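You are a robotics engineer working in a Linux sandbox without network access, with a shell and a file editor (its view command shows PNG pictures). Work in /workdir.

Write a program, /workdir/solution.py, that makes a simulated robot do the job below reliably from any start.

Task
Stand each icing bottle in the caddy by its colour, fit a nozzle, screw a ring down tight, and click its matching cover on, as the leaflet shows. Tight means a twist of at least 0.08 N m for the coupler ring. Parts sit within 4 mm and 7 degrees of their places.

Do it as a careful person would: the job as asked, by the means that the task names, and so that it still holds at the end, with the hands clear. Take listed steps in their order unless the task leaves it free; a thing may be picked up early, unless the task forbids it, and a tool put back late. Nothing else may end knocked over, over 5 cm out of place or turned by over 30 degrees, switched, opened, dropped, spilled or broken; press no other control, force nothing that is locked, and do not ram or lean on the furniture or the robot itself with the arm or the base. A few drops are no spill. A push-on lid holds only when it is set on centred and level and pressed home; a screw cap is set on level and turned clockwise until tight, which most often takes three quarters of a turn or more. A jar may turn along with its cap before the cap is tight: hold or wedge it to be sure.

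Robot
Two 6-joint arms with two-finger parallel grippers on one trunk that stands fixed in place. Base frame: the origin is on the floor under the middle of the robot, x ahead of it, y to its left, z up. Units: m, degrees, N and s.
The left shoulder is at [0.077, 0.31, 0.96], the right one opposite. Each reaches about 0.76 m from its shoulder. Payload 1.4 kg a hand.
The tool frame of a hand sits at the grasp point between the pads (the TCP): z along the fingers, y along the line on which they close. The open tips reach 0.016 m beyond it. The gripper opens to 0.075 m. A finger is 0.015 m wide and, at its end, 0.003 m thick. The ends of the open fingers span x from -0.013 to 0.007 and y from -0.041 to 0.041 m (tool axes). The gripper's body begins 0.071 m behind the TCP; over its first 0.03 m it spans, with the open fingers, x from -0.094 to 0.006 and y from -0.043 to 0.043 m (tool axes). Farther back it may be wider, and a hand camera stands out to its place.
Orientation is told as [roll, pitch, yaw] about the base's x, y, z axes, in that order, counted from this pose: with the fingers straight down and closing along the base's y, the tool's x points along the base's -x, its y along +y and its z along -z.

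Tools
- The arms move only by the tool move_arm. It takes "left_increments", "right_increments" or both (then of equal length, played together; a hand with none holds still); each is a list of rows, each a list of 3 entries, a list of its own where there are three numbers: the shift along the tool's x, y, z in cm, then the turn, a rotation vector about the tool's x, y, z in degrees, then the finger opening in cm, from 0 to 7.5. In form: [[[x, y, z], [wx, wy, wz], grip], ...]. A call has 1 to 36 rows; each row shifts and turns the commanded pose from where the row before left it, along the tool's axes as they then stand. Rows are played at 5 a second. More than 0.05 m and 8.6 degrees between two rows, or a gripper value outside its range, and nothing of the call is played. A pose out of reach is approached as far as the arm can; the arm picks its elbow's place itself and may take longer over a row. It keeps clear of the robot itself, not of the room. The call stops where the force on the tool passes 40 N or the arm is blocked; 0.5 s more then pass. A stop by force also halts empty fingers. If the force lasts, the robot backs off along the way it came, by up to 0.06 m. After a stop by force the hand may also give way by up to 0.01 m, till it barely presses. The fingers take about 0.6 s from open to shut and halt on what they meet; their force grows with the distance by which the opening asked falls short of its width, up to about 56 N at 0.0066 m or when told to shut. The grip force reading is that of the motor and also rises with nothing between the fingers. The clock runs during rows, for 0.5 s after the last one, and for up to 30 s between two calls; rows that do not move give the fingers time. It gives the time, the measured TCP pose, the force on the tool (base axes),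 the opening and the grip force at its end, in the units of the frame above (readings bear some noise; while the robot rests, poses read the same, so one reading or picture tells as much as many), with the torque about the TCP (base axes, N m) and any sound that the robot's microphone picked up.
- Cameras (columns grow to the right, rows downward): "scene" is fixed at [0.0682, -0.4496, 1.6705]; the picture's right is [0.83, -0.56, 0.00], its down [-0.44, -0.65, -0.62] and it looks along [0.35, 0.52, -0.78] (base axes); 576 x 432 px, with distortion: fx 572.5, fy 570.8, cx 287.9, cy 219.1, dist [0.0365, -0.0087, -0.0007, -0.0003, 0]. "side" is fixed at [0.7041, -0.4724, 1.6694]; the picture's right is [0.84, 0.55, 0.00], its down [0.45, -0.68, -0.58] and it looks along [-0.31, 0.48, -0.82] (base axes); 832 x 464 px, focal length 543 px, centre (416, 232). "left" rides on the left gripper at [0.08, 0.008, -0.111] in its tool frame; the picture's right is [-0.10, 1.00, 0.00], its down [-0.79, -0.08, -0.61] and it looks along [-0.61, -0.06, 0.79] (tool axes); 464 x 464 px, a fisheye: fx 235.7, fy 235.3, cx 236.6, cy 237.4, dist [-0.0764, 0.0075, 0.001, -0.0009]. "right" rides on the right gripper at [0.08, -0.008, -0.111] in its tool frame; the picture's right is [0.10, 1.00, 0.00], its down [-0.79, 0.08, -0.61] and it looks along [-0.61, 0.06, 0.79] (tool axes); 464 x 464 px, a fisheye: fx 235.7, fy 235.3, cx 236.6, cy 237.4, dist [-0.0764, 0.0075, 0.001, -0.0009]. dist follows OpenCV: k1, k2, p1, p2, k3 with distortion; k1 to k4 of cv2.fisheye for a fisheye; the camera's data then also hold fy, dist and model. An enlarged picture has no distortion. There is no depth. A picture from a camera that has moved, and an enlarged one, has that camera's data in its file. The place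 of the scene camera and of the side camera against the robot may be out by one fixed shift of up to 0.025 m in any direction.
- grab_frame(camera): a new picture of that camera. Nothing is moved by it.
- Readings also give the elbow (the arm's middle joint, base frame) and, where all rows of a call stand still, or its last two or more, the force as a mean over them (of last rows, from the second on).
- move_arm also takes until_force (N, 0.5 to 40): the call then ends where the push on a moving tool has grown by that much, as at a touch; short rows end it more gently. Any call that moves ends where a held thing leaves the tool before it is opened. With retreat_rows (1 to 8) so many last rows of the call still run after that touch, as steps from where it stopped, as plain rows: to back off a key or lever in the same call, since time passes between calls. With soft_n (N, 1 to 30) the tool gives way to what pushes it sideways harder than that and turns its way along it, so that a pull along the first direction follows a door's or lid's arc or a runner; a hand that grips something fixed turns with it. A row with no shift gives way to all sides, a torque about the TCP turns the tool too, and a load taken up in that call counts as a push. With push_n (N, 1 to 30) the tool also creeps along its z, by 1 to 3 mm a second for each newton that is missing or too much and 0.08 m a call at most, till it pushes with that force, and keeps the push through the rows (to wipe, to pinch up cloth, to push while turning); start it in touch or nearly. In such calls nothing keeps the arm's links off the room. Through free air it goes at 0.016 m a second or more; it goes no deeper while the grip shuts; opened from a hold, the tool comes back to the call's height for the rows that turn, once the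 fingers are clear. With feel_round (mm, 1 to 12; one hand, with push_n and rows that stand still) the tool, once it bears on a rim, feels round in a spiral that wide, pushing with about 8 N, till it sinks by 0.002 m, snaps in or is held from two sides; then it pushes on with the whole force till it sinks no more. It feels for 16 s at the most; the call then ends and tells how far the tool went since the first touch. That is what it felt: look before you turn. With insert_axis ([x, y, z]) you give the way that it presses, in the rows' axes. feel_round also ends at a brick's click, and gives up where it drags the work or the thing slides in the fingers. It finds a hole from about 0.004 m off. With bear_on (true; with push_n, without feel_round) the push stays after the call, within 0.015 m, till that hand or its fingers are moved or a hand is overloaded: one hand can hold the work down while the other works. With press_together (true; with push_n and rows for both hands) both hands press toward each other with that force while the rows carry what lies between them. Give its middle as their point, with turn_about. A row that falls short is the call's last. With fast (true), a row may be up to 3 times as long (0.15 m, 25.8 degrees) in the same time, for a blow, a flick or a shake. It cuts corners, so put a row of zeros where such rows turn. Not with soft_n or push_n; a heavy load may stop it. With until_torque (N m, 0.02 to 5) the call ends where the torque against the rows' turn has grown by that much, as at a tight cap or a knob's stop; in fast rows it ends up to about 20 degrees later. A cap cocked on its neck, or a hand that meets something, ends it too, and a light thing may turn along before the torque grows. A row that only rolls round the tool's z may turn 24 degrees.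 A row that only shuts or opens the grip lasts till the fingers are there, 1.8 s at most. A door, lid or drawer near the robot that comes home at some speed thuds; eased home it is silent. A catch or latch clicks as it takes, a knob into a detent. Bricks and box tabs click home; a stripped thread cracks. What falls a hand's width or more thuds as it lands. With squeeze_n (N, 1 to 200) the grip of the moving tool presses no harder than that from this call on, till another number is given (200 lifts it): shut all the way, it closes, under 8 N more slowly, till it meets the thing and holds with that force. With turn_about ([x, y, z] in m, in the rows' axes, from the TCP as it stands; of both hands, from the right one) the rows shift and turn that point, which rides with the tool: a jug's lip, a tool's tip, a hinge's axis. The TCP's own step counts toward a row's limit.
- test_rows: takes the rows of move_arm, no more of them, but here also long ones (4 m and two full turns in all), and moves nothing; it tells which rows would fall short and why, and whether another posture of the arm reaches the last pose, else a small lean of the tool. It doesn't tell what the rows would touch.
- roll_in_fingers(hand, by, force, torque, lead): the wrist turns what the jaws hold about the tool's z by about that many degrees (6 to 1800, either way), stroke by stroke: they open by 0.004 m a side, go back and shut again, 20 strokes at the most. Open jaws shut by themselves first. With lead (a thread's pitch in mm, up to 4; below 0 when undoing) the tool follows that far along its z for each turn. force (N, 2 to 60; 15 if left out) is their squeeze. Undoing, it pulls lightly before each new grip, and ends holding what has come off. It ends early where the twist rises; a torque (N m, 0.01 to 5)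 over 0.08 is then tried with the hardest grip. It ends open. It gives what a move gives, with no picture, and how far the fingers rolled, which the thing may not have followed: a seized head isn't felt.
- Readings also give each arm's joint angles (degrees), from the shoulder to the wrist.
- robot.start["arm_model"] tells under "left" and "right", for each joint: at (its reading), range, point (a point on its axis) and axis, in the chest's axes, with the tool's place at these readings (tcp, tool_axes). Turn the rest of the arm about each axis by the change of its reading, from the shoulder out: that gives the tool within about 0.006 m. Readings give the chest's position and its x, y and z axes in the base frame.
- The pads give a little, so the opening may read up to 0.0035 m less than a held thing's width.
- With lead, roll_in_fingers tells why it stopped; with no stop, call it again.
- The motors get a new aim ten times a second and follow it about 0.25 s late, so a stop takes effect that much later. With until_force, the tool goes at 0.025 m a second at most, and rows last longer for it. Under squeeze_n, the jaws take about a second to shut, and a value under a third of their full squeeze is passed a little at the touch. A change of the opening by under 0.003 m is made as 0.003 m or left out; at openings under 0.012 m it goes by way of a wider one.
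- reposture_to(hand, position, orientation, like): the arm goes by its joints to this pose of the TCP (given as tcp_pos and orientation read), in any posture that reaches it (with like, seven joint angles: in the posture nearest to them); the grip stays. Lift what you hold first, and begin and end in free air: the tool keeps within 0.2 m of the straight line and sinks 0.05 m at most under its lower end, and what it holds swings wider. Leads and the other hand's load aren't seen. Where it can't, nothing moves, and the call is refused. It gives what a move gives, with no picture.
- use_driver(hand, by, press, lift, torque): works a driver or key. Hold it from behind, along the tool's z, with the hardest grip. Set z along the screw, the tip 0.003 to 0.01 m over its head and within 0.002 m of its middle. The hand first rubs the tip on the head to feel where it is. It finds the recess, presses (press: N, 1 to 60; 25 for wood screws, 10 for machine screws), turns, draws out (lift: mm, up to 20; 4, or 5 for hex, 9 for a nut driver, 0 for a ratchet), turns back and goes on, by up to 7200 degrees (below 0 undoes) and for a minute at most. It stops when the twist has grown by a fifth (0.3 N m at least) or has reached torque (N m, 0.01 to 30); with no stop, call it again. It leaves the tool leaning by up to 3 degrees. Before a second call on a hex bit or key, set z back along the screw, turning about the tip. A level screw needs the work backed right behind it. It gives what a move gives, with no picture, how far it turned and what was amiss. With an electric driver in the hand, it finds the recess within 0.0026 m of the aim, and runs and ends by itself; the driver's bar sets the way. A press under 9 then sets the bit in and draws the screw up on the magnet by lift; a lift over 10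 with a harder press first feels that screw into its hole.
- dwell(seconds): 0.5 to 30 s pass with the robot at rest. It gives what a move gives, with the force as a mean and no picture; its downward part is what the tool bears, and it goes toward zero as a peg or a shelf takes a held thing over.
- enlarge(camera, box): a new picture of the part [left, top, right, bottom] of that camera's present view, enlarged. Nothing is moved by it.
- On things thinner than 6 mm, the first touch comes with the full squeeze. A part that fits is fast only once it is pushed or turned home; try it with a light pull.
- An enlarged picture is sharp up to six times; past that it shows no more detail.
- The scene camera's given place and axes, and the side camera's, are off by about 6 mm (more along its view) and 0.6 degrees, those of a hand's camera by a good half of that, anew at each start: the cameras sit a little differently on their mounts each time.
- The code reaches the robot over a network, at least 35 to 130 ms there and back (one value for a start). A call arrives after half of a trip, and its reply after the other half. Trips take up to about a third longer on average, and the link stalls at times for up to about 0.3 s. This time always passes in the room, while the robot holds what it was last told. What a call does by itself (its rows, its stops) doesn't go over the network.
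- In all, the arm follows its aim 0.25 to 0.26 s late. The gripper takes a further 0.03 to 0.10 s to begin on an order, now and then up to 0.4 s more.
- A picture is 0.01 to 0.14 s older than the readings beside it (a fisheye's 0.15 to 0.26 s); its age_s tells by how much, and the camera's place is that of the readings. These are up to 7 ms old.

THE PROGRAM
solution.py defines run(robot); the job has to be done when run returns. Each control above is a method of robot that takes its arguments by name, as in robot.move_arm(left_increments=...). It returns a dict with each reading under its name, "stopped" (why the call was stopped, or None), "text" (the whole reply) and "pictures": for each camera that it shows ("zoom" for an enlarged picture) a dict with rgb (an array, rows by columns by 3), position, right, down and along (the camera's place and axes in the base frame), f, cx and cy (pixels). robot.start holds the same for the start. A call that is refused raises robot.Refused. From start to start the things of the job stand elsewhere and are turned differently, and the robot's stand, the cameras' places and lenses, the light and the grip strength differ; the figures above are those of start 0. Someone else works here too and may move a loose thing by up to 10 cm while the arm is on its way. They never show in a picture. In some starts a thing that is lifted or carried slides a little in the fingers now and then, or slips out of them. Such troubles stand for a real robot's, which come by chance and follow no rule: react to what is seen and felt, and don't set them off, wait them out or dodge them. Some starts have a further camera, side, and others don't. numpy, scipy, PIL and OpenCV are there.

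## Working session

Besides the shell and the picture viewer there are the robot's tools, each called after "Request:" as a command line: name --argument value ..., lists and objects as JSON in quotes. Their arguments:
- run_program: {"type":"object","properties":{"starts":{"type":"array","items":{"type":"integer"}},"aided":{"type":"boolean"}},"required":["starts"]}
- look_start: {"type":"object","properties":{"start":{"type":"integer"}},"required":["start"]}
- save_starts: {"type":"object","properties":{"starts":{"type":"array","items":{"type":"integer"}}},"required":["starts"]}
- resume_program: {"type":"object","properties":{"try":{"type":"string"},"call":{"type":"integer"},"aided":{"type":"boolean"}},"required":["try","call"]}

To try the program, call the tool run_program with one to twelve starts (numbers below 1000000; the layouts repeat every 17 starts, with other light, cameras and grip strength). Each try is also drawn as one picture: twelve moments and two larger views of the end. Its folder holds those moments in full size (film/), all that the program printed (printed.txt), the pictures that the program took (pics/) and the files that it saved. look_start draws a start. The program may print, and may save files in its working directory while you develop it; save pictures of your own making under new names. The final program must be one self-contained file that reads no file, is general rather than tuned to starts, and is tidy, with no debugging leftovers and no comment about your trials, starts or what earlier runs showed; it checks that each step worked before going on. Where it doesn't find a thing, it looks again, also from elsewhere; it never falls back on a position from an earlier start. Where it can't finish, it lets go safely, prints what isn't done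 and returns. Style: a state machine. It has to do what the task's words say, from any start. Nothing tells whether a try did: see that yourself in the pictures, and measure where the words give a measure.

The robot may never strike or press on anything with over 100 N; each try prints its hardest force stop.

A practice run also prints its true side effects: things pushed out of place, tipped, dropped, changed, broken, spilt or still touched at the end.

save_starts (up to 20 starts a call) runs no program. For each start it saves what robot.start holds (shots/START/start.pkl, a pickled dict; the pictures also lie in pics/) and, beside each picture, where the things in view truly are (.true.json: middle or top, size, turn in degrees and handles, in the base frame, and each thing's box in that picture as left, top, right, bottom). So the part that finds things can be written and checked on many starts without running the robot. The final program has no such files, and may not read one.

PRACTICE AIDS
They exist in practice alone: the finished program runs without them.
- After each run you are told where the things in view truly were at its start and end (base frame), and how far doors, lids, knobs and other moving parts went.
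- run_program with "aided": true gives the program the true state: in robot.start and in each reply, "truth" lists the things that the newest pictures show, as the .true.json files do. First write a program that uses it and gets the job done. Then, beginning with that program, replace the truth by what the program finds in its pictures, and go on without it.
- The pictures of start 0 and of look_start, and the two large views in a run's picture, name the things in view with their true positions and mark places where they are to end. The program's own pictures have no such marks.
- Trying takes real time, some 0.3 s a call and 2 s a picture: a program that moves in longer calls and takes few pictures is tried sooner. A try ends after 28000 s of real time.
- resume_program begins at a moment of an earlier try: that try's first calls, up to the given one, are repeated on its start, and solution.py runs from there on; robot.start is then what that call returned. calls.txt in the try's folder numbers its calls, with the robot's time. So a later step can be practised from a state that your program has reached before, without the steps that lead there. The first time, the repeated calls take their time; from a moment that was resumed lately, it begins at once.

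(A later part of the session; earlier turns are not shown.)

```bash
cd /workdir; cat src/a_base.py src/b_vision.py
```

```text
import numpy as np
import cv2
from scipy.spatial.transform import Rotation

MM = 1e-3
DEG = np.pi / 180
UP = np.array([0.0, 0.0, 1.0])
TABLE_Z = 0.740
TRAY_Z = 0.744
WORK_AREA = np.array([[0.08, -0.62], [0.84, 0.68]])
FINGERS_DOWN = np.diag([-1.0, 1.0, -1.0])


# ---------------------------------------------------------------- geometry

def rot(vector):
    return cv2.Rodrigues(np.asarray(vector, float))[0]


def rotvec(matrix):
    return Rotation.from_matrix(matrix).as_rotvec()


def unit(v):
    v = np.asarray(v, float)
    return v / (np.linalg.norm(v, axis=-1, keepdims=True) + 1e-12)


def skew(v):
    return np.array([[0, -v[2], v[1]], [v[2], 0, -v[0]], [-v[1], v[0], 0]])


def mesh(*ranges):
    return np.stack(np.meshgrid(*ranges, indexing="ij"), -1).reshape(-1, len(ranges))


def evenly(count, most):
    """At most so many indices, spread evenly over count."""
    return np.linspace(0, count - 1, min(count, most)).astype(int)


def wrap(angle):
    return (angle + np.pi) % (2 * np.pi) - np.pi


def heading(v):
    return np.arctan2(v[1], v[0])


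def flat(angle):
    return np.array([np.cos(angle), np.sin(angle), 0.0])


def angle_between(a, b):
    return np.arctan2(np.linalg.norm(np.cross(a, b)), a @ b)


def turn_onto(a, b):
    """The smallest rotation that takes direction a to direction b."""
    return rot(unit(np.cross(a, b)) * angle_between(a, b))


def attitude(yaw, tilt):
    """Tool axes with a level closing line and the fingers leaning out towards yaw."""
    return rot([0, 0, yaw]) @ rot([0, -tilt, 0]) @ FINGERS_DOWN


class Pose:
    """A rigid placement: origin p and axes R."""

    def __init__(self, p=(0, 0, 0), R=None):
        self.p = np.array(p, float)
        self.R = np.eye(3) if R is None else np.array(R, float)

    def __matmul__(self, other):
        return Pose(self.p + self.R @ other.p, self.R @ other.R)

    def inverse(self):
        return Pose(-self.R.T @ self.p, self.R.T)

    def apply(self, points):
        return np.asarray(points) @ self.R.T + self.p

    def local(self, points):
        return (np.asarray(points) - self.p) @ self.R

    def shifted(self, shift):
        return Pose(self.p + shift, self.R)

    def nudged(self, twist):
        """Shifted by twist[:3] and turned about its own origin by twist[3:]."""
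        return Pose(self.p + twist[:3], rot(twist[3:]) @ self.R)

    def turned(self, vector, centre):
        turn = rot(vector)
        return Pose(centre + turn @ (self.p - centre), turn @ self.R)

    def twist_to(self, other):
        return np.r_[other.p - self.p, rotvec(other.R @ self.R.T)]

    @property
    def axis(self):
        return self.R[:, 2]


def twist_map(origin, point, axes=np.eye(3)):
    """Maps a twist about origin, given in those axes, to a base-axes twist about point."""
    return np.block([[axes, -skew(point - origin) @ axes], [np.zeros((3, 3)), axes]])


class Chain:
    """One arm's kinematics, from the robot's own arm model."""

    JOINTS = [0, 1, 3, 4, 5, 6]
    LINK_MASS = np.array([0.1, 1.5, 1.0, 0.45, 0.4, 0.6])

    def __init__(self, model, chest):
        pick = self.JOINTS
        self.points = np.array(model["point"])[pick] + chest
        self.axes = unit(np.array(model["axis"])[pick])
        self.zero = np.array(model["at"])[pick] * DEG
        self.low, self.high = np.array(model["range"])[pick].T * DEG
        self.tool = Pose(np.array(model["tcp"]) + chest,
                         Rotation.from_matrix(np.array(model["tool_axes"]).T).as_matrix())
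        self.base = self.points[0]

    def forward(self, q):
        """The tool's pose, and each joint's point and axis."""
        R, t = np.eye(3), np.zeros(3)
        points, axes = np.empty((6, 3)), np.empty((6, 3))
        for i in range(6):
            points[i], axes[i] = R @ self.points[i] + t, R @ self.axes[i]
            R = R @ rot(self.axes[i] * (q[i] - self.zero[i]))
            t = points[i] - R @ self.points[i]
        return Pose(t, R) @ self.tool, points, axes

    def solve(self, goal, q):
        """Joint angles near q that give this pose, or None."""
        q = np.array(q, float)
        for _ in range(25):
            tool, points, axes = self.forward(q)
            miss = tool.twist_to(goal)
            if np.abs(miss).max() < 2e-5:
                return q
            J = np.vstack([np.cross(axes, tool.p - points).T, axes.T])
            step = J.T @ np.linalg.solve(J @ J.T + 1e-5 * np.eye(6), miss)
            q += step * min(1.0, 0.5 / np.abs(step).max())
            q[2] = max(q[2], 16 * DEG)
        return None

    def margin(self, q):
        """How far the posture is from a joint's end or a stretched elbow."""
        if q is None:
            return -1.0
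        return min((q - self.low).min(), (self.high - q).min(), q[2] - 26 * DEG)

    def weight_torque(self, q):
        tool, points, axes = self.forward(q)
        middles = (points + np.vstack([points[1:], tool.p])) / 2
        weights = -9.81 * self.LINK_MASS[:, None] * UP
        return np.array([axes[i] @ np.cross(middles[i:] - points[i], weights[i:]).sum(0) for i in range(6)])


# ---------------------------------------------------------------- pictures

PINK, YELLOW, GREEN, BLUE, PALE, WOOD, OTHER = range(7)
COLOUR_NAMES = ("pink", "yellow", "green", "blue")


def colour_classes(rgb):
    hue, richness, level = np.moveaxis(cv2.cvtColor(rgb / 255, cv2.COLOR_RGB2HSV), -1, 0)
    return np.select([level < 0.06,
                      ((hue > 315) | (hue < 14)) & (richness > 0.28),
                      (hue > 38) & (hue < 65) & (richness > 0.62),
                      (hue >= 65) & (hue < 150) & (richness > 0.35),
                      (hue > 185) & (hue < 245) & (richness > 0.27),
                      richness < 0.35,
                      (hue >= 14) & (hue < 42)],
                     [OTHER, PINK, YELLOW, GREEN, BLUE, PALE, WOOD], OTHER)


class Picture:
    """One picture with its lens; points are given in the camera's own axes."""

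    def __init__(self, data):
        self.rgb = data["rgb"]
        self.size = np.array(self.rgb.shape[1::-1])
        self.focal = np.array([data["f"], data.get("fy", data["f"])], float)
        self.centre = np.array([data["cx"], data["cy"]], float) - 0.5
        self.lens = data.get("model")
        self.dist = np.array(data.get("dist", np.zeros(5)), float)
        axes = np.array([data["right"], data["down"], data["along"]], float).T
        self.given = Pose(data["position"], Rotation.from_matrix(axes).as_matrix())
        self.soft = cv2.GaussianBlur(self.rgb.astype(np.float32), (0, 0), 0.7 if self.lens else 1.0)
        self.classes = colour_classes(self.soft)

    def project(self, points):
        xy, z, k = points[..., :2], points[..., 2:], self.dist
        if self.lens == "fisheye":
            r = np.linalg.norm(xy, axis=-1, keepdims=True) + 1e-12
            a = np.minimum(np.arctan2(r, z), 1.5)
            u = xy / r * a * (1 + a**2 * (k[0] + a**2 * (k[1] + a**2 * (k[2] + a**2 * k[3]))))
        else:
            u = xy / np.maximum(z, 1e-3)
            r2 = np.minimum((u * u).sum(-1, keepdims=True), 2.0)
            u = u * (1 + r2 * (k[0] + r2 * k[1]))
        return u * self.focal + self.centre

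    def rays(self, pixels):
        u = (np.asarray(pixels, float) - self.centre) / self.focal
        seen = np.linalg.norm(u, axis=-1, keepdims=True) + 1e-12
        a, k = seen, self.dist
        for _ in range(8):
            a = seen / (1 + a**2 * (k[0] + a**2 * k[1]))
        if self.lens == "fisheye":
            return np.concatenate([u / seen * np.sin(a), np.cos(a)], -1)
        return unit(np.concatenate([u / seen * a, np.ones_like(a)], -1))

    def shows(self, pixels, border=3):
        inside = ((pixels > border) & (pixels < self.size - 1 - border)).all(-1)
        if self.lens == "fisheye":
            inside &= np.linalg.norm(pixels - self.centre, axis=-1) < self.size[0] / 2 - border
        return inside

    def sample(self, pixels):
        grid = np.asarray(pixels, np.float32).reshape(len(pixels), -1, 2)
        out = cv2.remap(self.soft, grid[..., 0], grid[..., 1], cv2.INTER_CUBIC, borderMode=cv2.BORDER_REPLICATE)
        return out.reshape(np.shape(pixels)[:-1] + (3,))

    def class_at(self, pixels):
        column, row = np.moveaxis(np.clip(np.rint(pixels), 0, self.size - 1).astype(int), -1, 0)
        return np.where(self.shows(pixels), self.classes[row, column], OTHER)


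# ---------------------------------------------------------------- shapes

ANY, LIGHT, DARK, TINT = range(4)     # what marks an edge; LIGHT and DARK tell of its inner side


class Edges:
    """Points on a shape's visible edges, each with a tangent, a step to the inner side and a cue."""

    def __init__(self, points, tangents, inward, cues):
        self.points, self.tangents, self.inward, self.cues = points, tangents, inward, cues

    @staticmethod
    def join(parts):
        return Edges(*(np.concatenate([getattr(e, name) for e in parts])
                       for name in ("points", "tangents", "inward", "cues")))

    @staticmethod
    def circle(centre, radius, cue, gap):
        a = np.linspace(0, 2 * np.pi, max(16, int(2 * np.pi * radius / gap)), endpoint=False)
        out = np.c_[np.cos(a), np.sin(a), 0 * a]
        return Edges(centre + radius * out, np.cross(UP, out), -out, np.full(len(a), cue))

    @staticmethod
    def line(a, b, inward, cue, gap):
        a, b = np.asarray(a, float), np.asarray(b, float)
        n = max(2, int(np.linalg.norm(b - a) / gap))
        share = (np.arange(n)[:, None] + 0.5) / n
        return Edges(a + share * (b - a), np.tile(unit(b - a), (n, 1)), np.tile(inward, (n, 1)), np.full(n, cue))

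    def only(self, keep):
        return Edges(self.points[keep], self.tangents[keep], self.inward[keep], self.cues[keep])


class Lathe:
    """A round part about its z axis, with its foot at the origin. All figures are in mm.

    outline and bore are (radius, height) pairs; rims are (radius, height, cue) creases or colour
    borders; walls are (radius, height, radius, height, cue) stretches that show as silhouettes;
    skin is the height at which its own colour shows.
    """

    STEPS = np.r_[np.arange(1, 12), np.arange(12, 110, 2)] * MM

    def __init__(self, name, outline, rims, walls, skin, bore=None):
        self.name, self.skin = name, skin * MM
        self.outline = np.array(outline) * MM
        self.bore = None if bore is None else np.array(bore) * MM
        self.rims = [(r * MM, z * MM, cue) for r, z, cue in rims]
        self.walls = [(*(np.array(wall[:4]) * MM), wall[4]) for wall in walls]
        self.radius, self.height = self.outline.max(0)
        self.middle = UP * self.height / 2
        self.span = np.hypot(self.radius, self.height / 2)

    def hides(self, points, eye, grow):
        """Which points the part hides from the eye."""
        sight = unit(eye - points)
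        ahead = np.maximum(((self.middle - points) * sight).sum(1) - self.span, 0)
        near = np.linalg.norm(np.cross(self.middle - points, sight), axis=1) < self.span + abs(grow)
        way = points[near, None] + sight[near, None] * (ahead[near, None] + self.STEPS)[..., None]
        r, z = np.hypot(way[..., 0], way[..., 1]), way[..., 2]
        solid = (z > -grow) & (z < self.height + grow) & (r < self.radius_at(z) + grow)
        if self.bore is not None:
            solid &= r > np.interp(z, *self.bore.T[::-1]) - grow
        hidden = np.zeros(len(points), bool)
        hidden[near] = solid.any(1)
        return hidden

    def radius_at(self, height):
        return np.interp(height, *self.outline.T[::-1])

    def distance(self, points):
        r, z = np.hypot(points[..., 0], points[..., 1]), points[..., 2]
        heights = np.linspace(0, self.height, 25)
        out = np.maximum(r[..., None] - self.radius_at(heights), 0)
        return np.hypot(out, np.maximum(np.abs(z[..., None] - heights) - self.height / 48, 0)).min(-1)

    def skin_points(self, feet, axis, eye, aside=0.0):
        """Where parts standing on these feet show their own colour to the eye."""
        core = feet + self.skin * axis
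        across = unit(np.cross(axis, eye - core))
        return core + self.radius_at(self.skin) * (np.cos(aside) * np.cross(across, axis) + np.sin(aside) * across)

    def edges(self, eye, gap):
        parts = [Edges.circle(UP * z, r, cue, gap) for r, z, cue in self.rims]
        for r0, z0, r1, z1, cue in self.walls:
            cosine = (r0 + (r0 - r1) / (z1 - z0) * (z0 - eye[2])) / (np.hypot(*eye[:2]) + 1e-9)
            if abs(cosine) < 0.97:
                for side in (1, -1):
                    out = flat(heading(eye) + side * np.arccos(cosine))
                    parts.append(Edges.line(out * r0 + UP * z0, out * r1 + UP * z1, -out, cue, gap))
        edges = Edges.join(parts)
        return edges.only(~self.hides(edges.points, eye, -0.15 * MM))


def box_hides(points, eye, normals, offsets):
    """Which points the convex solid {normals . x <= offsets} hides from the eye."""
    start = offsets - normals @ eye
    pace = (points - eye) @ normals.T
    with np.errstate(divide="ignore", invalid="ignore"):
        share = start / pace
    enter = np.where(pace < 0, share, 0).max(1)
    leave = np.where(pace >= 0, share, 1).min(1)
    return enter < np.minimum(leave, 1)


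class Block:
    """A convex solid, given by its faces' outward NORMALS and their OFFSETS from the origin."""

    NORMALS = OFFSETS = None

    def hides(self, points, eye, grow):
        return box_hides(points, eye, self.NORMALS, self.OFFSETS + grow)

    def distance(self, points):
        return (points @ self.NORMALS.T - self.OFFSETS).max(-1)


class Leaflet(Block):
    """The leaflet on its stand, with the middle of its lower edge at the origin, leaning towards +x."""

    HALF, LEAN, HEIGHT = 0.215, 35 * DEG, 0.27
    NORMALS = np.array([[-np.cos(LEAN), 0, np.sin(LEAN)], [1, 0, 0], [0, 1, 0], [0, -1, 0], [0, 0, 1]])
    OFFSETS = np.array([0, 0.2, HALF, HALF, HEIGHT])
    name, middle, span = "leaflet", np.zeros(3), HALF

    def edges(self, eye, gap):
        slope, half = np.array([np.sin(self.LEAN), 0, np.cos(self.LEAN)]), np.array([0, self.HALF, 0])
        sides = [Edges.line(k * half, k * half + 0.05 * slope, -k * unit(half), LIGHT, gap) for k in (1, -1)]
        return Edges.join(sides + [Edges.line(-half, half, slope, LIGHT, 3 * gap)])


class Caddy(Block):
    """The wooden block, with its foot's middle at the origin and its holes along x, pink to blue."""

    HALF = np.array([133, 40]) * MM
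    HEIGHT, FLOOR = 28 * MM, 8 * MM
    HOLES = (np.arange(4) - 1.5) * 66 * MM
    HOLE_RADIUS = 21 * MM
    TAG_Y, TAG_HALF = -31 * MM, np.array([18, 6]) * MM
    TAGS = np.c_[HOLES, [TAG_Y] * 4, [HEIGHT] * 4]
    NORMALS = np.array([[1, 0, 0], [-1, 0, 0], [0, 1, 0], [0, -1, 0], [0, 0, 1.0]])
    OFFSETS = np.r_[np.repeat(HALF, 2), HEIGHT]
    name, middle, span = "caddy", UP * HEIGHT, 0.14

    def frame(self, centre, half, trim, cue, gap):
        lines = []
        for k in range(4):
            out, along = flat(k * np.pi / 2), flat((k + 1) * np.pi / 2)
            middle, reach = centre + out * half[k % 2], along * (half[1 - k % 2] - trim)
            lines.append(Edges.line(middle - reach, middle + reach, -out, cue, gap))
        return lines

    def edges(self, eye, gap):
        gap *= 2
        parts = self.frame(self.middle, self.HALF, 6 * MM, ANY, gap * 1.5)
        for tag in self.TAGS:
            parts.append(Edges.circle(tag * [1, 0, 1], self.HOLE_RADIUS, ANY, gap))
            parts += self.frame(tag, self.TAG_HALF, MM, TINT, gap * 0.7)
        return Edges.join(parts)


class Fingers:
    """The gripper as its own camera sees it, in the tool frame."""

    OUTER = np.array([[6, 3.4, 13], [6, 5.7, 0], [6, 7.5, -10], [6, 15.7, -30], [6, 23.9, -50]]) * MM
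    INNER = np.array([[-8.2, 0.1, 12], [-18.5, 0.1, 0], [-34.5, 1.6, -15], [-46.8, 2.3, -30]]) * MM
    name, middle, span = "fingers", np.zeros(3), 0.07

    def __init__(self, opening):
        self.half = opening / 2

    def hides(self, points, eye, grow):
        hidden = box_hides(points, eye, np.array([[1, 0, 0], [0, 1, 0], [0, -1, 0], [0, 0, 1.0]]),
                           np.array([10, 28, 28, -56]) * MM + [grow, self.half, self.half, grow])
        for side in (1, -1):
            normals = np.array([[1, 0, 0], [0, 0, 1], [0, -side, 0], [0, side, 0.33], [-1, 0, 0.97]])
            offsets = np.array([6.5 * MM, 16 * MM, -self.half, self.half + 7.5 * MM, 19.5 * MM])
            hidden |= box_hides(points, eye, normals, offsets + grow)
        return hidden

    def edges(self, eye, gap):
        parts = []
        for side in (1, -1):
            for corners, inward in ((self.OUTER, [0, -side, 0]), (self.INNER, [1, 0, 0])):
                corners = corners * [1, side, 1] + [0, side * self.half, 0]
                parts += [Edges.line(a, b, inward, ANY, gap) for a, b in zip(corners, corners[1:])]
        return Edges.join(parts)


BOTTLE = Lathe(
    "bottle", skin=30,
    outline=[(19, 0), (19, 64), (17.5, 66.7), (10.5, 71.5), (10.5, 84), (7.4, 84.1), (5.6, 94)],
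    rims=[(19, 57, TINT), (4.5, 94, TINT), (18.7, 0.6, ANY)],
    walls=[(19, 3, 19, 55, ANY)])
NOZZLE = Lathe(
    "nozzle", skin=14,
    outline=[(10, 0), (10, 1), (8.5, 1.1), (8.5, 11.5), (2.9, 32)],
    rims=[(10, 0.5, ANY), (2.9, 32, ANY), (2.1, 32, DARK)],
    walls=[(8.5, 3, 8.5, 11, ANY), (8.4, 12, 3.1, 31, ANY)])
RING = Lathe(
    "ring", skin=9,
    outline=[(14.5, 0), (14.5, 14.5), (13.8, 14.6), (13.8, 16)],
    bore=[(12, 0), (12, 14), (9.1, 14.1), (9.1, 16)],
    rims=[(9.1, 16, DARK), (14.45, 0, ANY), (13.8, 16, LIGHT)],
    walls=[(14.55, 1, 14.55, 14, ANY)])
COVER = Lathe(
    "cover", skin=11,
    outline=[(8.5, 0), (8.5, 17.5), (7.8, 19.2), (6, 20)],
    rims=[(8.45, 0, TINT), (7.9, 19.1, TINT)],
    walls=[(8.5, 1, 8.5, 17, TINT)])
CADDY, LEAFLET = Caddy(), Leaflet()


# ---------------------------------------------------------------- fitting shapes to pictures

def edge_strength(step, colour, cues):
    """How well a colour step towards the inner side fits each cue, relative to the brightness there."""
    level = np.linalg.norm(colour, axis=-1) + 25
    light = (step * unit(colour)).sum(-1)
    tint = np.sqrt(np.maximum((step * step).sum(-1) - light**2, 0))
    cues = cues.reshape((-1,) + (1,) * (light.ndim - 1))
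    light = np.select([cues == LIGHT, cues == DARK, cues == TINT],
                      [np.maximum(light, 0), np.maximum(-light, 0), 0.3 * np.abs(light)], np.abs(light))
    return np.hypot(light, tint * np.where((cues == LIGHT) | (cues == DARK), light > 0, 2.5)) / level


class View:
    """A picture together with its camera's pose and the solids that may block the sight."""

    def __init__(self, picture, camera, blockers=()):
        self.picture, self.camera, self.blockers = picture, camera, blockers

    def project(self, points):
        return self.picture.project(self.camera.local(points))

    def pixel_size(self, point):
        return np.linalg.norm(point - self.camera.p) / self.picture.focal[0]

    def clear(self, points):
        """Which points lie in the picture with nothing before them."""
        keep = self.picture.shows(self.project(points))
        grow = 0.6 * MM + 1.5 * self.pixel_size(points.mean(0))
        for shape, pose in self.blockers:
            if keep.any():
                keep[keep] = ~shape.hides(pose.local(points[keep]), pose.local(self.camera.p), grow)
        return keep

    def outline(self, shape, pose, spacing=3.0):
        """Visible edge points with their pixels, inward normals and cues, and the share not hidden."""
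        gap = max(spacing * self.pixel_size(pose.apply(shape.middle)), 0.5 * MM)
        edges = shape.edges(pose.local(self.camera.p), gap)
        keep = self.clear(pose.apply(edges.points))
        edges = edges.only(keep)
        points = pose.apply(edges.points)
        pixels = self.project(points)
        along = unit(self.project(points + 1e-4 * edges.tangents @ pose.R.T) - pixels)
        normals = along[:, ::-1] * [-1, 1]
        inner = self.project(points + 1e-4 * edges.inward @ pose.R.T) - pixels
        normals *= np.where((inner * normals).sum(1) < 0, -1, 1)[:, None]
        return points, pixels, normals, edges.cues, keep.mean()

    def nearest_edges(self, pixels, normals, cues, reach):
        """The distance along each normal to the likeliest edge, and that edge's strength."""
        steps = np.arange(-reach - 1, reach + 1.01, 0.5)
        line = pixels[:, None] + normals[:, None] * steps[:, None]
        side = normals[:, None, ::-1] * [-1, 1]
        colours = sum(self.picture.sample(line + k * side) for k in (-1, 0, 1)) / 3
        change = colours[:, 2:] - colours[:, :-2]
        strength = edge_strength(change, (colours[:, 2:] + colours[:, :-2]) / 2, cues)
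        peak = (strength[:, 1:-1] >= strength[:, 2:]) & (strength[:, 1:-1] > strength[:, :-2])
        appeal = np.where(peak, np.sqrt(strength[:, 1:-1]), 0) * np.exp(-0.7 * (steps[2:-2] / reach) ** 2)
        rows, best = np.arange(len(pixels)), appeal.argmax(1) + 1
        found = np.where(appeal.max(1) > 0, strength[rows, best], 0)
        size = np.linalg.norm(change, axis=2)
        best = np.clip(best + np.stack([size[rows, best + k] for k in (-1, 0, 1)]).argmax(0) - 1, 1, len(steps) - 4)
        a, b, c = (size[rows, best + k] for k in (-1, 0, 1))
        fine = np.clip(0.5 * (a - c) / np.minimum(a - 2 * b + c, -1e-6), -1, 1)
        return steps[best + 1] + 0.5 * fine, found

    def contrast(self, places, normals, cues, step):
        """How well an outline matches the picture; places holds, for each edge point, a row of pixels."""
        across = normals[:, None] * max(0.7, step * 0.6)
        inner, outer = self.picture.sample(places + across), self.picture.sample(places - across)
        strength = edge_strength(inner - outer, (inner + outer) / 2, cues)
        return (self.picture.shows(places) * strength / (strength + 0.12)).mean(0)

    def match(self, shape, pose, shifts, step):
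        """How well the shape matches the picture at each of these shifts from the pose."""
        points, _, normals, cues, share = self.outline(shape, pose)
        if len(points) < 12 or share < 0.35:
            return np.zeros(len(shifts))
        keep = evenly(len(points), 60)
        return self.contrast(self.project(points[keep, None] + shifts), normals[keep], cues[keep], step)

    def hits(self, pixels, height):
        """Where the rays through these pixels meet that level, as far as that is in the work area."""
        rays = self.picture.rays(pixels[self.picture.shows(pixels)]) @ self.camera.R.T
        points = self.camera.p + rays * (height - self.camera.p[2]) / np.minimum(rays[:, 2:], -1e-3)
        return points[((points[:, :2] > WORK_AREA[0]) & (points[:, :2] < WORK_AREA[1])).all(1)]

    def class_at(self, points):
        return self.picture.class_at(self.project(points))

    def colour_of(self, shape, pose):
        """The colour class that most of the part's skin shows, or None if there is no such class."""
        points = shape.skin_points(pose.p, pose.axis, self.camera.p, np.linspace(-0.9, 0.9, 9)[:, None])
        counts = np.bincount(self.class_at(points[self.clear(points)]), minlength=OTHER + 1)
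        return int(counts.argmax()) if counts.max() >= max(2, 0.6 * counts.sum()) else None

    def fit(self, shape, pose, spread):
        """Fits the shape's pose to the picture, given the covariance of the twist about its middle."""
        centre = pose.apply(shape.middle)
        start = Pose(centre, pose.R)
        to_foot = Pose(-shape.middle)
        points, pixels, normals, cues, _ = self.outline(shape, pose)
        if len(points) < 12:
            return None
        twist = np.zeros(6)
        anchor = points.mean(0)
        lens = self.slopes(anchor[None])[0] @ twist_map(centre, anchor)[:3]
        doubt = lens @ spread @ lens.T + np.eye(2)
        reach = min(3.5 * np.sqrt(np.linalg.eigvalsh(doubt)[-1]), 90.0)
        step = max(1.0, reach / 30)
        shifts, keep = mesh(*[np.arange(-reach, reach + 1e-6, step)] * 2), evenly(len(points), 160)
        match = self.contrast(pixels[keep, None] + shifts, normals[keep], cues[keep], step)
        shift = shifts[np.argmax(match - 0.004 * ((shifts @ np.linalg.inv(doubt)) * shifts).sum(1))]
        twist = spread @ lens.T @ np.linalg.solve(doubt, shift)
        scale = 1.0 if self.picture.lens else max(1.3, 0.4 * MM / self.pixel_size(centre))
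        for reach in np.array([4, 3.5, 3, 2, 2, 1.5]) * scale:
            now = start.nudged(twist)
            points, pixels, normals, cues, share = self.outline(shape, now @ to_foot)
            if len(points) < 12:
                return None
            misses, strength = self.nearest_edges(pixels, normals, cues, reach)
            pull = np.einsum("ni,nij->nj", normals, self.slopes(points))
            J = np.c_[pull, np.cross(points - now.p, pull)]
            wanted = misses + J @ twist
            trust = np.clip((strength - 0.012) / 0.04, 0, 1) / (0.6 * scale) ** 2
            for _ in range(4):
                left = wanted - J @ twist
                weights = trust / (1 + (left / (0.3 * reach)) ** 2) ** 2
                info, evidence = J.T @ (J * weights[:, None]), J.T @ (weights * wanted)
                twist = spread @ np.linalg.solve(np.eye(6) + info @ spread, evidence)
        agree = (np.abs(wanted - J @ twist) < 0.6 * scale) & (strength > 0.025)
        return Fit(start.nudged(twist) @ to_foot, twist, info, evidence, agree.mean(), share, len(points))

    def slopes(self, points):
        """Pixels moved per metre that the points move along each base axis."""
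        pixels = self.project(points)
        return np.stack([(self.project(points + 1e-5 * e) - pixels) / 1e-5 for e in np.eye(3)], -1)


class Fit:
    """A fitted pose, with what the picture tells of its twist and how many edge points agree."""

    def __init__(self, pose, twist, info, evidence, quality, share, count):
        self.pose, self.twist, self.info, self.evidence = pose, twist, info, evidence
        self.quality, self.share, self.count = quality, share, count


# ---------------------------------------------------------------- finding things

def best_apart(found, gap, count):
    """The best of these (score, pose, middle) finds whose middles lie apart."""
    kept = []
    for score, pose, middle in sorted(found, key=lambda find: -find[0]):
        if score > 0.2 and len(kept) < count and all(np.linalg.norm(middle - m) > gap for _, m in kept):
            kept.append((pose, middle))
    return [pose for pose, _ in kept]


def sweep_part(view, shape, stances, classes):
    """Likely poses of a part that rests in one of these stances (poses over the origin)."""
    step = 1.4 if view.picture.lens else 2.5
    pixels = mesh(*[np.arange(0, size, step) for size in view.picture.size])
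    found = []
    for stance in stances:
        middle = stance.apply(shape.middle)
        feet = view.hits(pixels, middle[2]) - middle + stance.p
        feet = feet[np.isin(view.class_at(shape.skin_points(feet, stance.axis, view.camera.p)), classes)]
        tiles, tile_of = np.unique(np.rint(feet[:, :2] / 0.04) @ [1000, 1], return_inverse=True)
        for tile in range(len(tiles)):
            some = feet[tile_of == tile]
            centre = some.mean(0)
            if len(some) > 3 and view.pixel_size(centre) < shape.span / 6.5:
                scores = view.match(shape, Pose(centre, stance.R), some - centre, step)
                pose = Pose(some[scores.argmax()], stance.R)
                found.append((scores.max(), pose, pose.apply(shape.middle)))
    return best_apart(found, shape.radius, 14)


def sweep_caddy(view):
    """Likely poses of the caddy, from the colours of its tags."""
    pixels = mesh(*[np.arange(0, size, 2.0) for size in view.picture.size])
    spots = view.hits(pixels, TABLE_Z + CADDY.HEIGHT)
    classes = view.class_at(spots)
    tinted = [spots[classes == colour] for colour in range(4)]
    tinted = [some[evenly(len(some), 1200)] for some in tinted]
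    found = []
    for yaw in np.arange(0, 360, 3) * DEG:
        R = rot(yaw * UP)
        tags = CADDY.TAGS @ R.T
        feet = np.vstack([some - tag for some, tag in zip(tinted, tags)])
        feet = feet[(view.class_at(feet[:, None] + tags) == np.arange(4)).sum(1) >= 3]
        tiles, tile_of = np.unique(np.rint(feet[:, :2] / 0.06) @ [1000, 1], return_inverse=True)
        for tile in range(len(tiles)):
            centre = feet[tile_of == tile].mean(0)
            shifts = mesh(np.arange(-24, 25, 2), np.arange(-20, 21, 2), [0]) * MM @ R.T
            scores = view.match(CADDY, Pose(centre, R), shifts, 2.5)
            found.append((scores.max(), Pose(centre + shifts[scores.argmax()], R), centre + tags[0]))
    return best_apart(found, 0.02, 4)


def sweep_leaflet(view, caddy):
    """Likely poses of the leaflet, which stands behind the caddy."""
    centre = caddy.p + [0.12, 0.04, 0]
    shifts = mesh(np.arange(-90, 110, 4), np.arange(-160, 160, 4), [0]) * MM
    found = []
    for yaw in np.arange(-12, 12.1, 1.5) * DEG:
        scores = view.match(LEAFLET, Pose(centre, rot(yaw * UP)), shifts, 3)
        pose = Pose(centre + shifts[scores.argmax()], rot(yaw * UP))
        found.append((scores.max(), pose, pose.p))
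    return best_apart(found, 0.01, 2)
```

```bash
cd /workdir; cat src/c_filter.py src/d_arm.py src/e_world.py
```

```text
# ---------------------------------------------------------------- what is known of the arms and things

class Belief:
    """One Kalman filter over the arms' errors and the poses of the things."""

    def __init__(self):
        self.x, self.P = np.zeros(0), np.zeros((0, 0))

    def add(self, sigmas):
        n = len(self.x)
        self.x = np.r_[self.x, np.zeros(len(sigmas))]
        self.P = np.pad(self.P, (0, len(sigmas)))
        where = slice(n, len(self.x))
        self.P[where, where] = np.diag(np.square(sigmas))
        return where

    def reset(self, where, sigmas):
        self.x[where] = 0
        self.P[where, :] = self.P[:, where] = 0
        self.P[where, where] = np.diag(np.square(sigmas))

    def loosen(self, where, sigmas, keep=1.0):
        self.x[where] *= keep
        self.P[where, :] *= keep
        self.P[:, where] *= keep
        self.P[where, where] += np.diag(np.square(sigmas))

    def blank(self):
        return np.zeros((6, len(self.x)))

    def update(self, H, fit, floor):
        gain = self.P @ H.T @ np.linalg.inv(np.eye(6) + fit.info @ (H @ self.P @ H.T + floor))
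        self.x += gain @ fit.evidence
        self.P -= gain @ fit.info @ H @ self.P
        self.P = (self.P + self.P.T) / 2


def sigmas(across, up, lean, spin):
    """Standard deviations of a twist, from mm and degrees."""
    return np.array([across * MM, across * MM, up * MM, lean * DEG, lean * DEG, spin * DEG])


class Thing:
    """A thing with an estimated pose: in the base frame, or in the tool frame of the arm that holds it."""

    def __init__(self, belief, name, shape, pose, doubt, colour=None):
        self.belief, self.name, self.shape, self.colour = belief, name, shape, colour
        self.where = belief.add(doubt)
        self.anchor, self.holder = pose, None

    def put(self, pose, doubt, holder=None):
        self.holder = holder
        self.anchor = holder.tool().inverse() @ pose if holder else pose
        self.belief.reset(self.where, doubt)

    def loosen(self, doubt):
        self.belief.loosen(self.where, doubt)

    @property
    def own(self):
        return self.anchor.nudged(self.belief.x[self.where])

    @property
    def pose(self):
        return self.holder.tool() @ self.own if self.holder else self.own

    def sensitivity(self, point):
        """How the state moves the thing, as a twist about that point."""
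        H = self.holder.sensitivity(point) if self.holder else self.belief.blank()
        H[:, self.where] = twist_map(self.pose.p, point, self.holder.tool().R if self.holder else np.eye(3))
        return H


class Calibration:
    """Where one arm's tool and camera truly are, for given readings."""

    STRAY = sigmas(0.6, 0.6, 0.25, 0.25)

    def __init__(self, belief, chain, mount):
        self.belief, self.chain, self.mount = belief, chain, mount
        self.stand = belief.add(sigmas(6, 6, 1.0, 1.0))
        self.offsets = belief.add(np.array([1.0, 1.0, 1.0, 2.5, 2.0, 2.0]) * DEG)
        self.sag = belief.add(np.array([0.001, 0.1, 0.15, 1.0, 1.0, 0.001]) * DEG)
        self.seat = belief.add(sigmas(2.8, 2.8, 0.35, 0.35))
        self.stray = belief.add(self.STRAY)

    def moved(self, change):
        """What the model does not explain is forgotten as the posture changes."""
        keep = np.exp(-np.linalg.norm(change) / 0.8 - 0.01)
        self.belief.loosen(self.stray, self.STRAY * np.sqrt(1 - keep**2), keep)

    def true(self, read, q):
        x, chain = self.belief.x, self.chain
        bent = chain.forward(q + x[self.offsets] + x[self.sag] * chain.weight_torque(q))[0]
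        tool = bent @ chain.forward(q)[0].inverse() @ read
        return tool.turned(x[self.stand][3:], chain.base).shifted(x[self.stand][:3]).nudged(x[self.stray])

    def reading(self, goal, q):
        """The reading and joint angles at which the tool is truly at the goal; None if out of reach."""
        read = goal
        for _ in range(4):
            found = self.chain.solve(read, q)
            if found is None:
                found = self.chain.solve(read.shifted(0.02 * unit(self.chain.base - read.p)), q)
                if found is None:
                    return read, None
            q = found
            read = read @ self.true(read, q).inverse() @ goal
        return read, self.chain.solve(read, q)

    def camera(self, tool):
        return tool @ self.mount.nudged(self.belief.x[self.seat])

    def sensitivity(self, tool, q, point):
        H = self.belief.blank()
        _, points, axes = self.chain.forward(q)
        J = np.vstack([np.cross(axes, point - points).T, axes.T])
        H[:, self.stand] = twist_map(self.chain.base, point)
        H[:, self.offsets] = J
        H[:, self.sag] = J * self.chain.weight_torque(q)
        H[:, self.stray] = twist_map(tool.p, point)
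        return H


# ---------------------------------------------------------------- one arm

class Trouble(Exception):
    """A step did not work; the state machine decides what to do about it."""


class Link:
    """The robot and its latest readings."""

    def __init__(self, robot):
        self.robot, self.state = robot, robot.start
        self.arms = []

    def call(self, control, **arguments):
        reply = getattr(self.robot, control)(**arguments)
        if "clock" in reply and "left_tcp_pos" in reply:
            self.state = reply
            for arm in self.arms:
                arm.refresh()
        return reply


class Arm:
    """Moves one hand to true poses and looks through its camera."""

    def __init__(self, link, belief, side):
        self.link, self.belief, self.side = link, belief, side
        start = link.state
        self.chain = Chain(start["arm_model"][side], np.array(start["chest position"]))
        self.lens = Picture(start["pictures"][side])
        self.q = self.joints()
        self.command = self.read
        self.grip = min(self.opening, 0.075)
        self.model = Calibration(belief, self.chain, self.read.inverse() @ self.lens.given)
        link.arms.append(self)

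    def value(self, name):
        return np.array(self.link.state[f"{self.side}_{name}"], float)

    def joints(self):
        return self.value("joint angles")[Chain.JOINTS] * DEG

    @property
    def read(self):
        turn = Rotation.from_euler("xyz", self.value("orientation"), degrees=True).as_matrix()
        return Pose(self.value("tcp_pos"), turn @ FINGERS_DOWN)

    @property
    def opening(self):
        return float(self.value("opening"))

    def refresh(self):
        q = self.joints()
        self.model.moved(q - self.q)
        self.q = q

    def tool(self):
        return self.model.true(self.read, self.q)

    def camera(self):
        return self.model.camera(self.tool())

    def sensitivity(self, point):
        return self.model.sensitivity(self.tool(), self.q, point)

    def camera_sensitivity(self, point):
        H = self.sensitivity(point)
        H[:, self.model.seat] = twist_map(self.camera().p, point, self.tool().R)
        return H

    def rows(self, path, step, turn):
        """Rows that take the commanded pose along a path of readings."""
        rows, here = [], self.command
        for goal in path:
            twist = here.twist_to(goal)
            count = int(max(np.linalg.norm(twist[:3]) / step, np.linalg.norm(twist[3:]) / turn)) + 1
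            for _ in range(count):
                rows.append([(here.R.T @ twist[:3] / count * 100).tolist(),
                             (here.R.T @ twist[3:] / count / DEG).tolist(), self.grip * 100])
                here = here.nudged(twist / count)
        return rows

    def play(self, path, step=0.03, turn=7 * DEG, rest=0, **options):
        """Plays a path of readings. Returns True if it ran to its end."""
        rows = self.rows(path, step, turn) + [[[0, 0, 0], [0, 0, 0], self.grip * 100]] * rest
        for first in range(0, len(rows), 36):
            reply = self.link.call("move_arm", **{f"{self.side}_increments": rows[first:first + 36]}, **options)
            if reply["stopped"] or "out of reach" in reply["text"]:
                self.command = self.read
                return False
        self.command = path[-1] if path else self.command
        return True

    def reading(self, goal):
        read, q = self.model.reading(goal, self.q)
        if self.chain.margin(q) < 0:
            raise Trouble(f"a pose is out of the {self.side} arm's reach")
        return read

    def go(self, *goals, **options):
        return self.play([self.reading(goal) for goal in goals], **options)

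    def settle(self, goal, within=0.6 * MM, tries=5):
        """Brings the true pose to the goal, making up for what the soft joints leave over."""
        for _ in range(tries):
            miss = self.tool().twist_to(goal)
            if np.linalg.norm(miss[:3]) < within and np.linalg.norm(miss[3:]) < 0.8 * DEG:
                return True
            self.play([self.command.nudged(0.7 * miss)])
        return False

    def set_grip(self, opening, rest=1, **options):
        self.grip = opening
        self.play([], rest=rest, **options)

    def photograph(self, point=None, radius=None):
        """A whole picture, or an enlarged one of a ball round that point."""
        if point is None:
            return Picture(self.link.call("grab_frame", camera=self.side)["pictures"][self.side])
        local = self.camera().local(point)
        half = np.clip(radius / np.linalg.norm(local) * self.lens.focal[0], 36, 120)
        middle = np.clip(self.lens.project(local), half, self.lens.size - half)
        box = [int(v) for v in np.r_[middle - half, middle + half]]
        return Picture(self.link.call("enlarge", camera=self.side, box=box)["pictures"]["zoom"])


# ---------------------------------------------------------------- the things on the table

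class World:
    """The things, kept up to date from the hand cameras."""

    def __init__(self, robot):
        self.link, self.belief = Link(robot), Belief()
        self.left, self.right = (Arm(self.link, self.belief, side) for side in ("left", "right"))
        self.things = []

    def add(self, name, shape, pose, doubt, colour=None):
        self.things.append(Thing(self.belief, name, shape, pose, doubt, colour))
        return self.things[-1]

    def view(self, arm, picture, skip=None):
        blockers = [(Fingers(arm.opening), arm.tool())]
        blockers += [(t.shape, t.pose) for t in self.things if t is not skip]
        return View(picture, arm.camera(), blockers)

    def measure(self, arm, view, shape, pose, H, least):
        """Fits one shape and, if the picture bears it out, learns from it."""
        centre = pose.apply(shape.middle)
        H = H - arm.camera_sensitivity(centre)
        sight = centre - view.camera.p
        pixel = view.pixel_size(centre)
        floor = np.diag(np.r_[[(0.04 * MM + 0.15 * pixel) ** 2] * 3, [(0.1 * DEG + 0.2 * pixel / shape.span) ** 2] * 3])
        floor[:3, :3] += np.outer(sight, sight) * (0.002 + 0.2 * pixel / shape.span) ** 2
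        fit = view.fit(shape, pose, H @ self.belief.P @ H.T + floor)
        if fit is None or fit.quality < least:
            return fit, False
        self.belief.update(H, fit, floor)
        return fit, True

    def see(self, arm, picture, thing, least=0.6):
        pose = thing.pose
        H = thing.sensitivity(pose.apply(thing.shape.middle))
        fit, good = self.measure(arm, self.view(arm, picture, thing), thing.shape, pose, H, least)
        return fit if good else None

    def see_fingers(self, arm, picture):
        tool = arm.tool()
        view = View(picture, arm.camera())
        fit, good = self.measure(arm, view, Fingers(arm.opening), tool, arm.sensitivity(tool.p), 0.6)
        return fit if good else None
```

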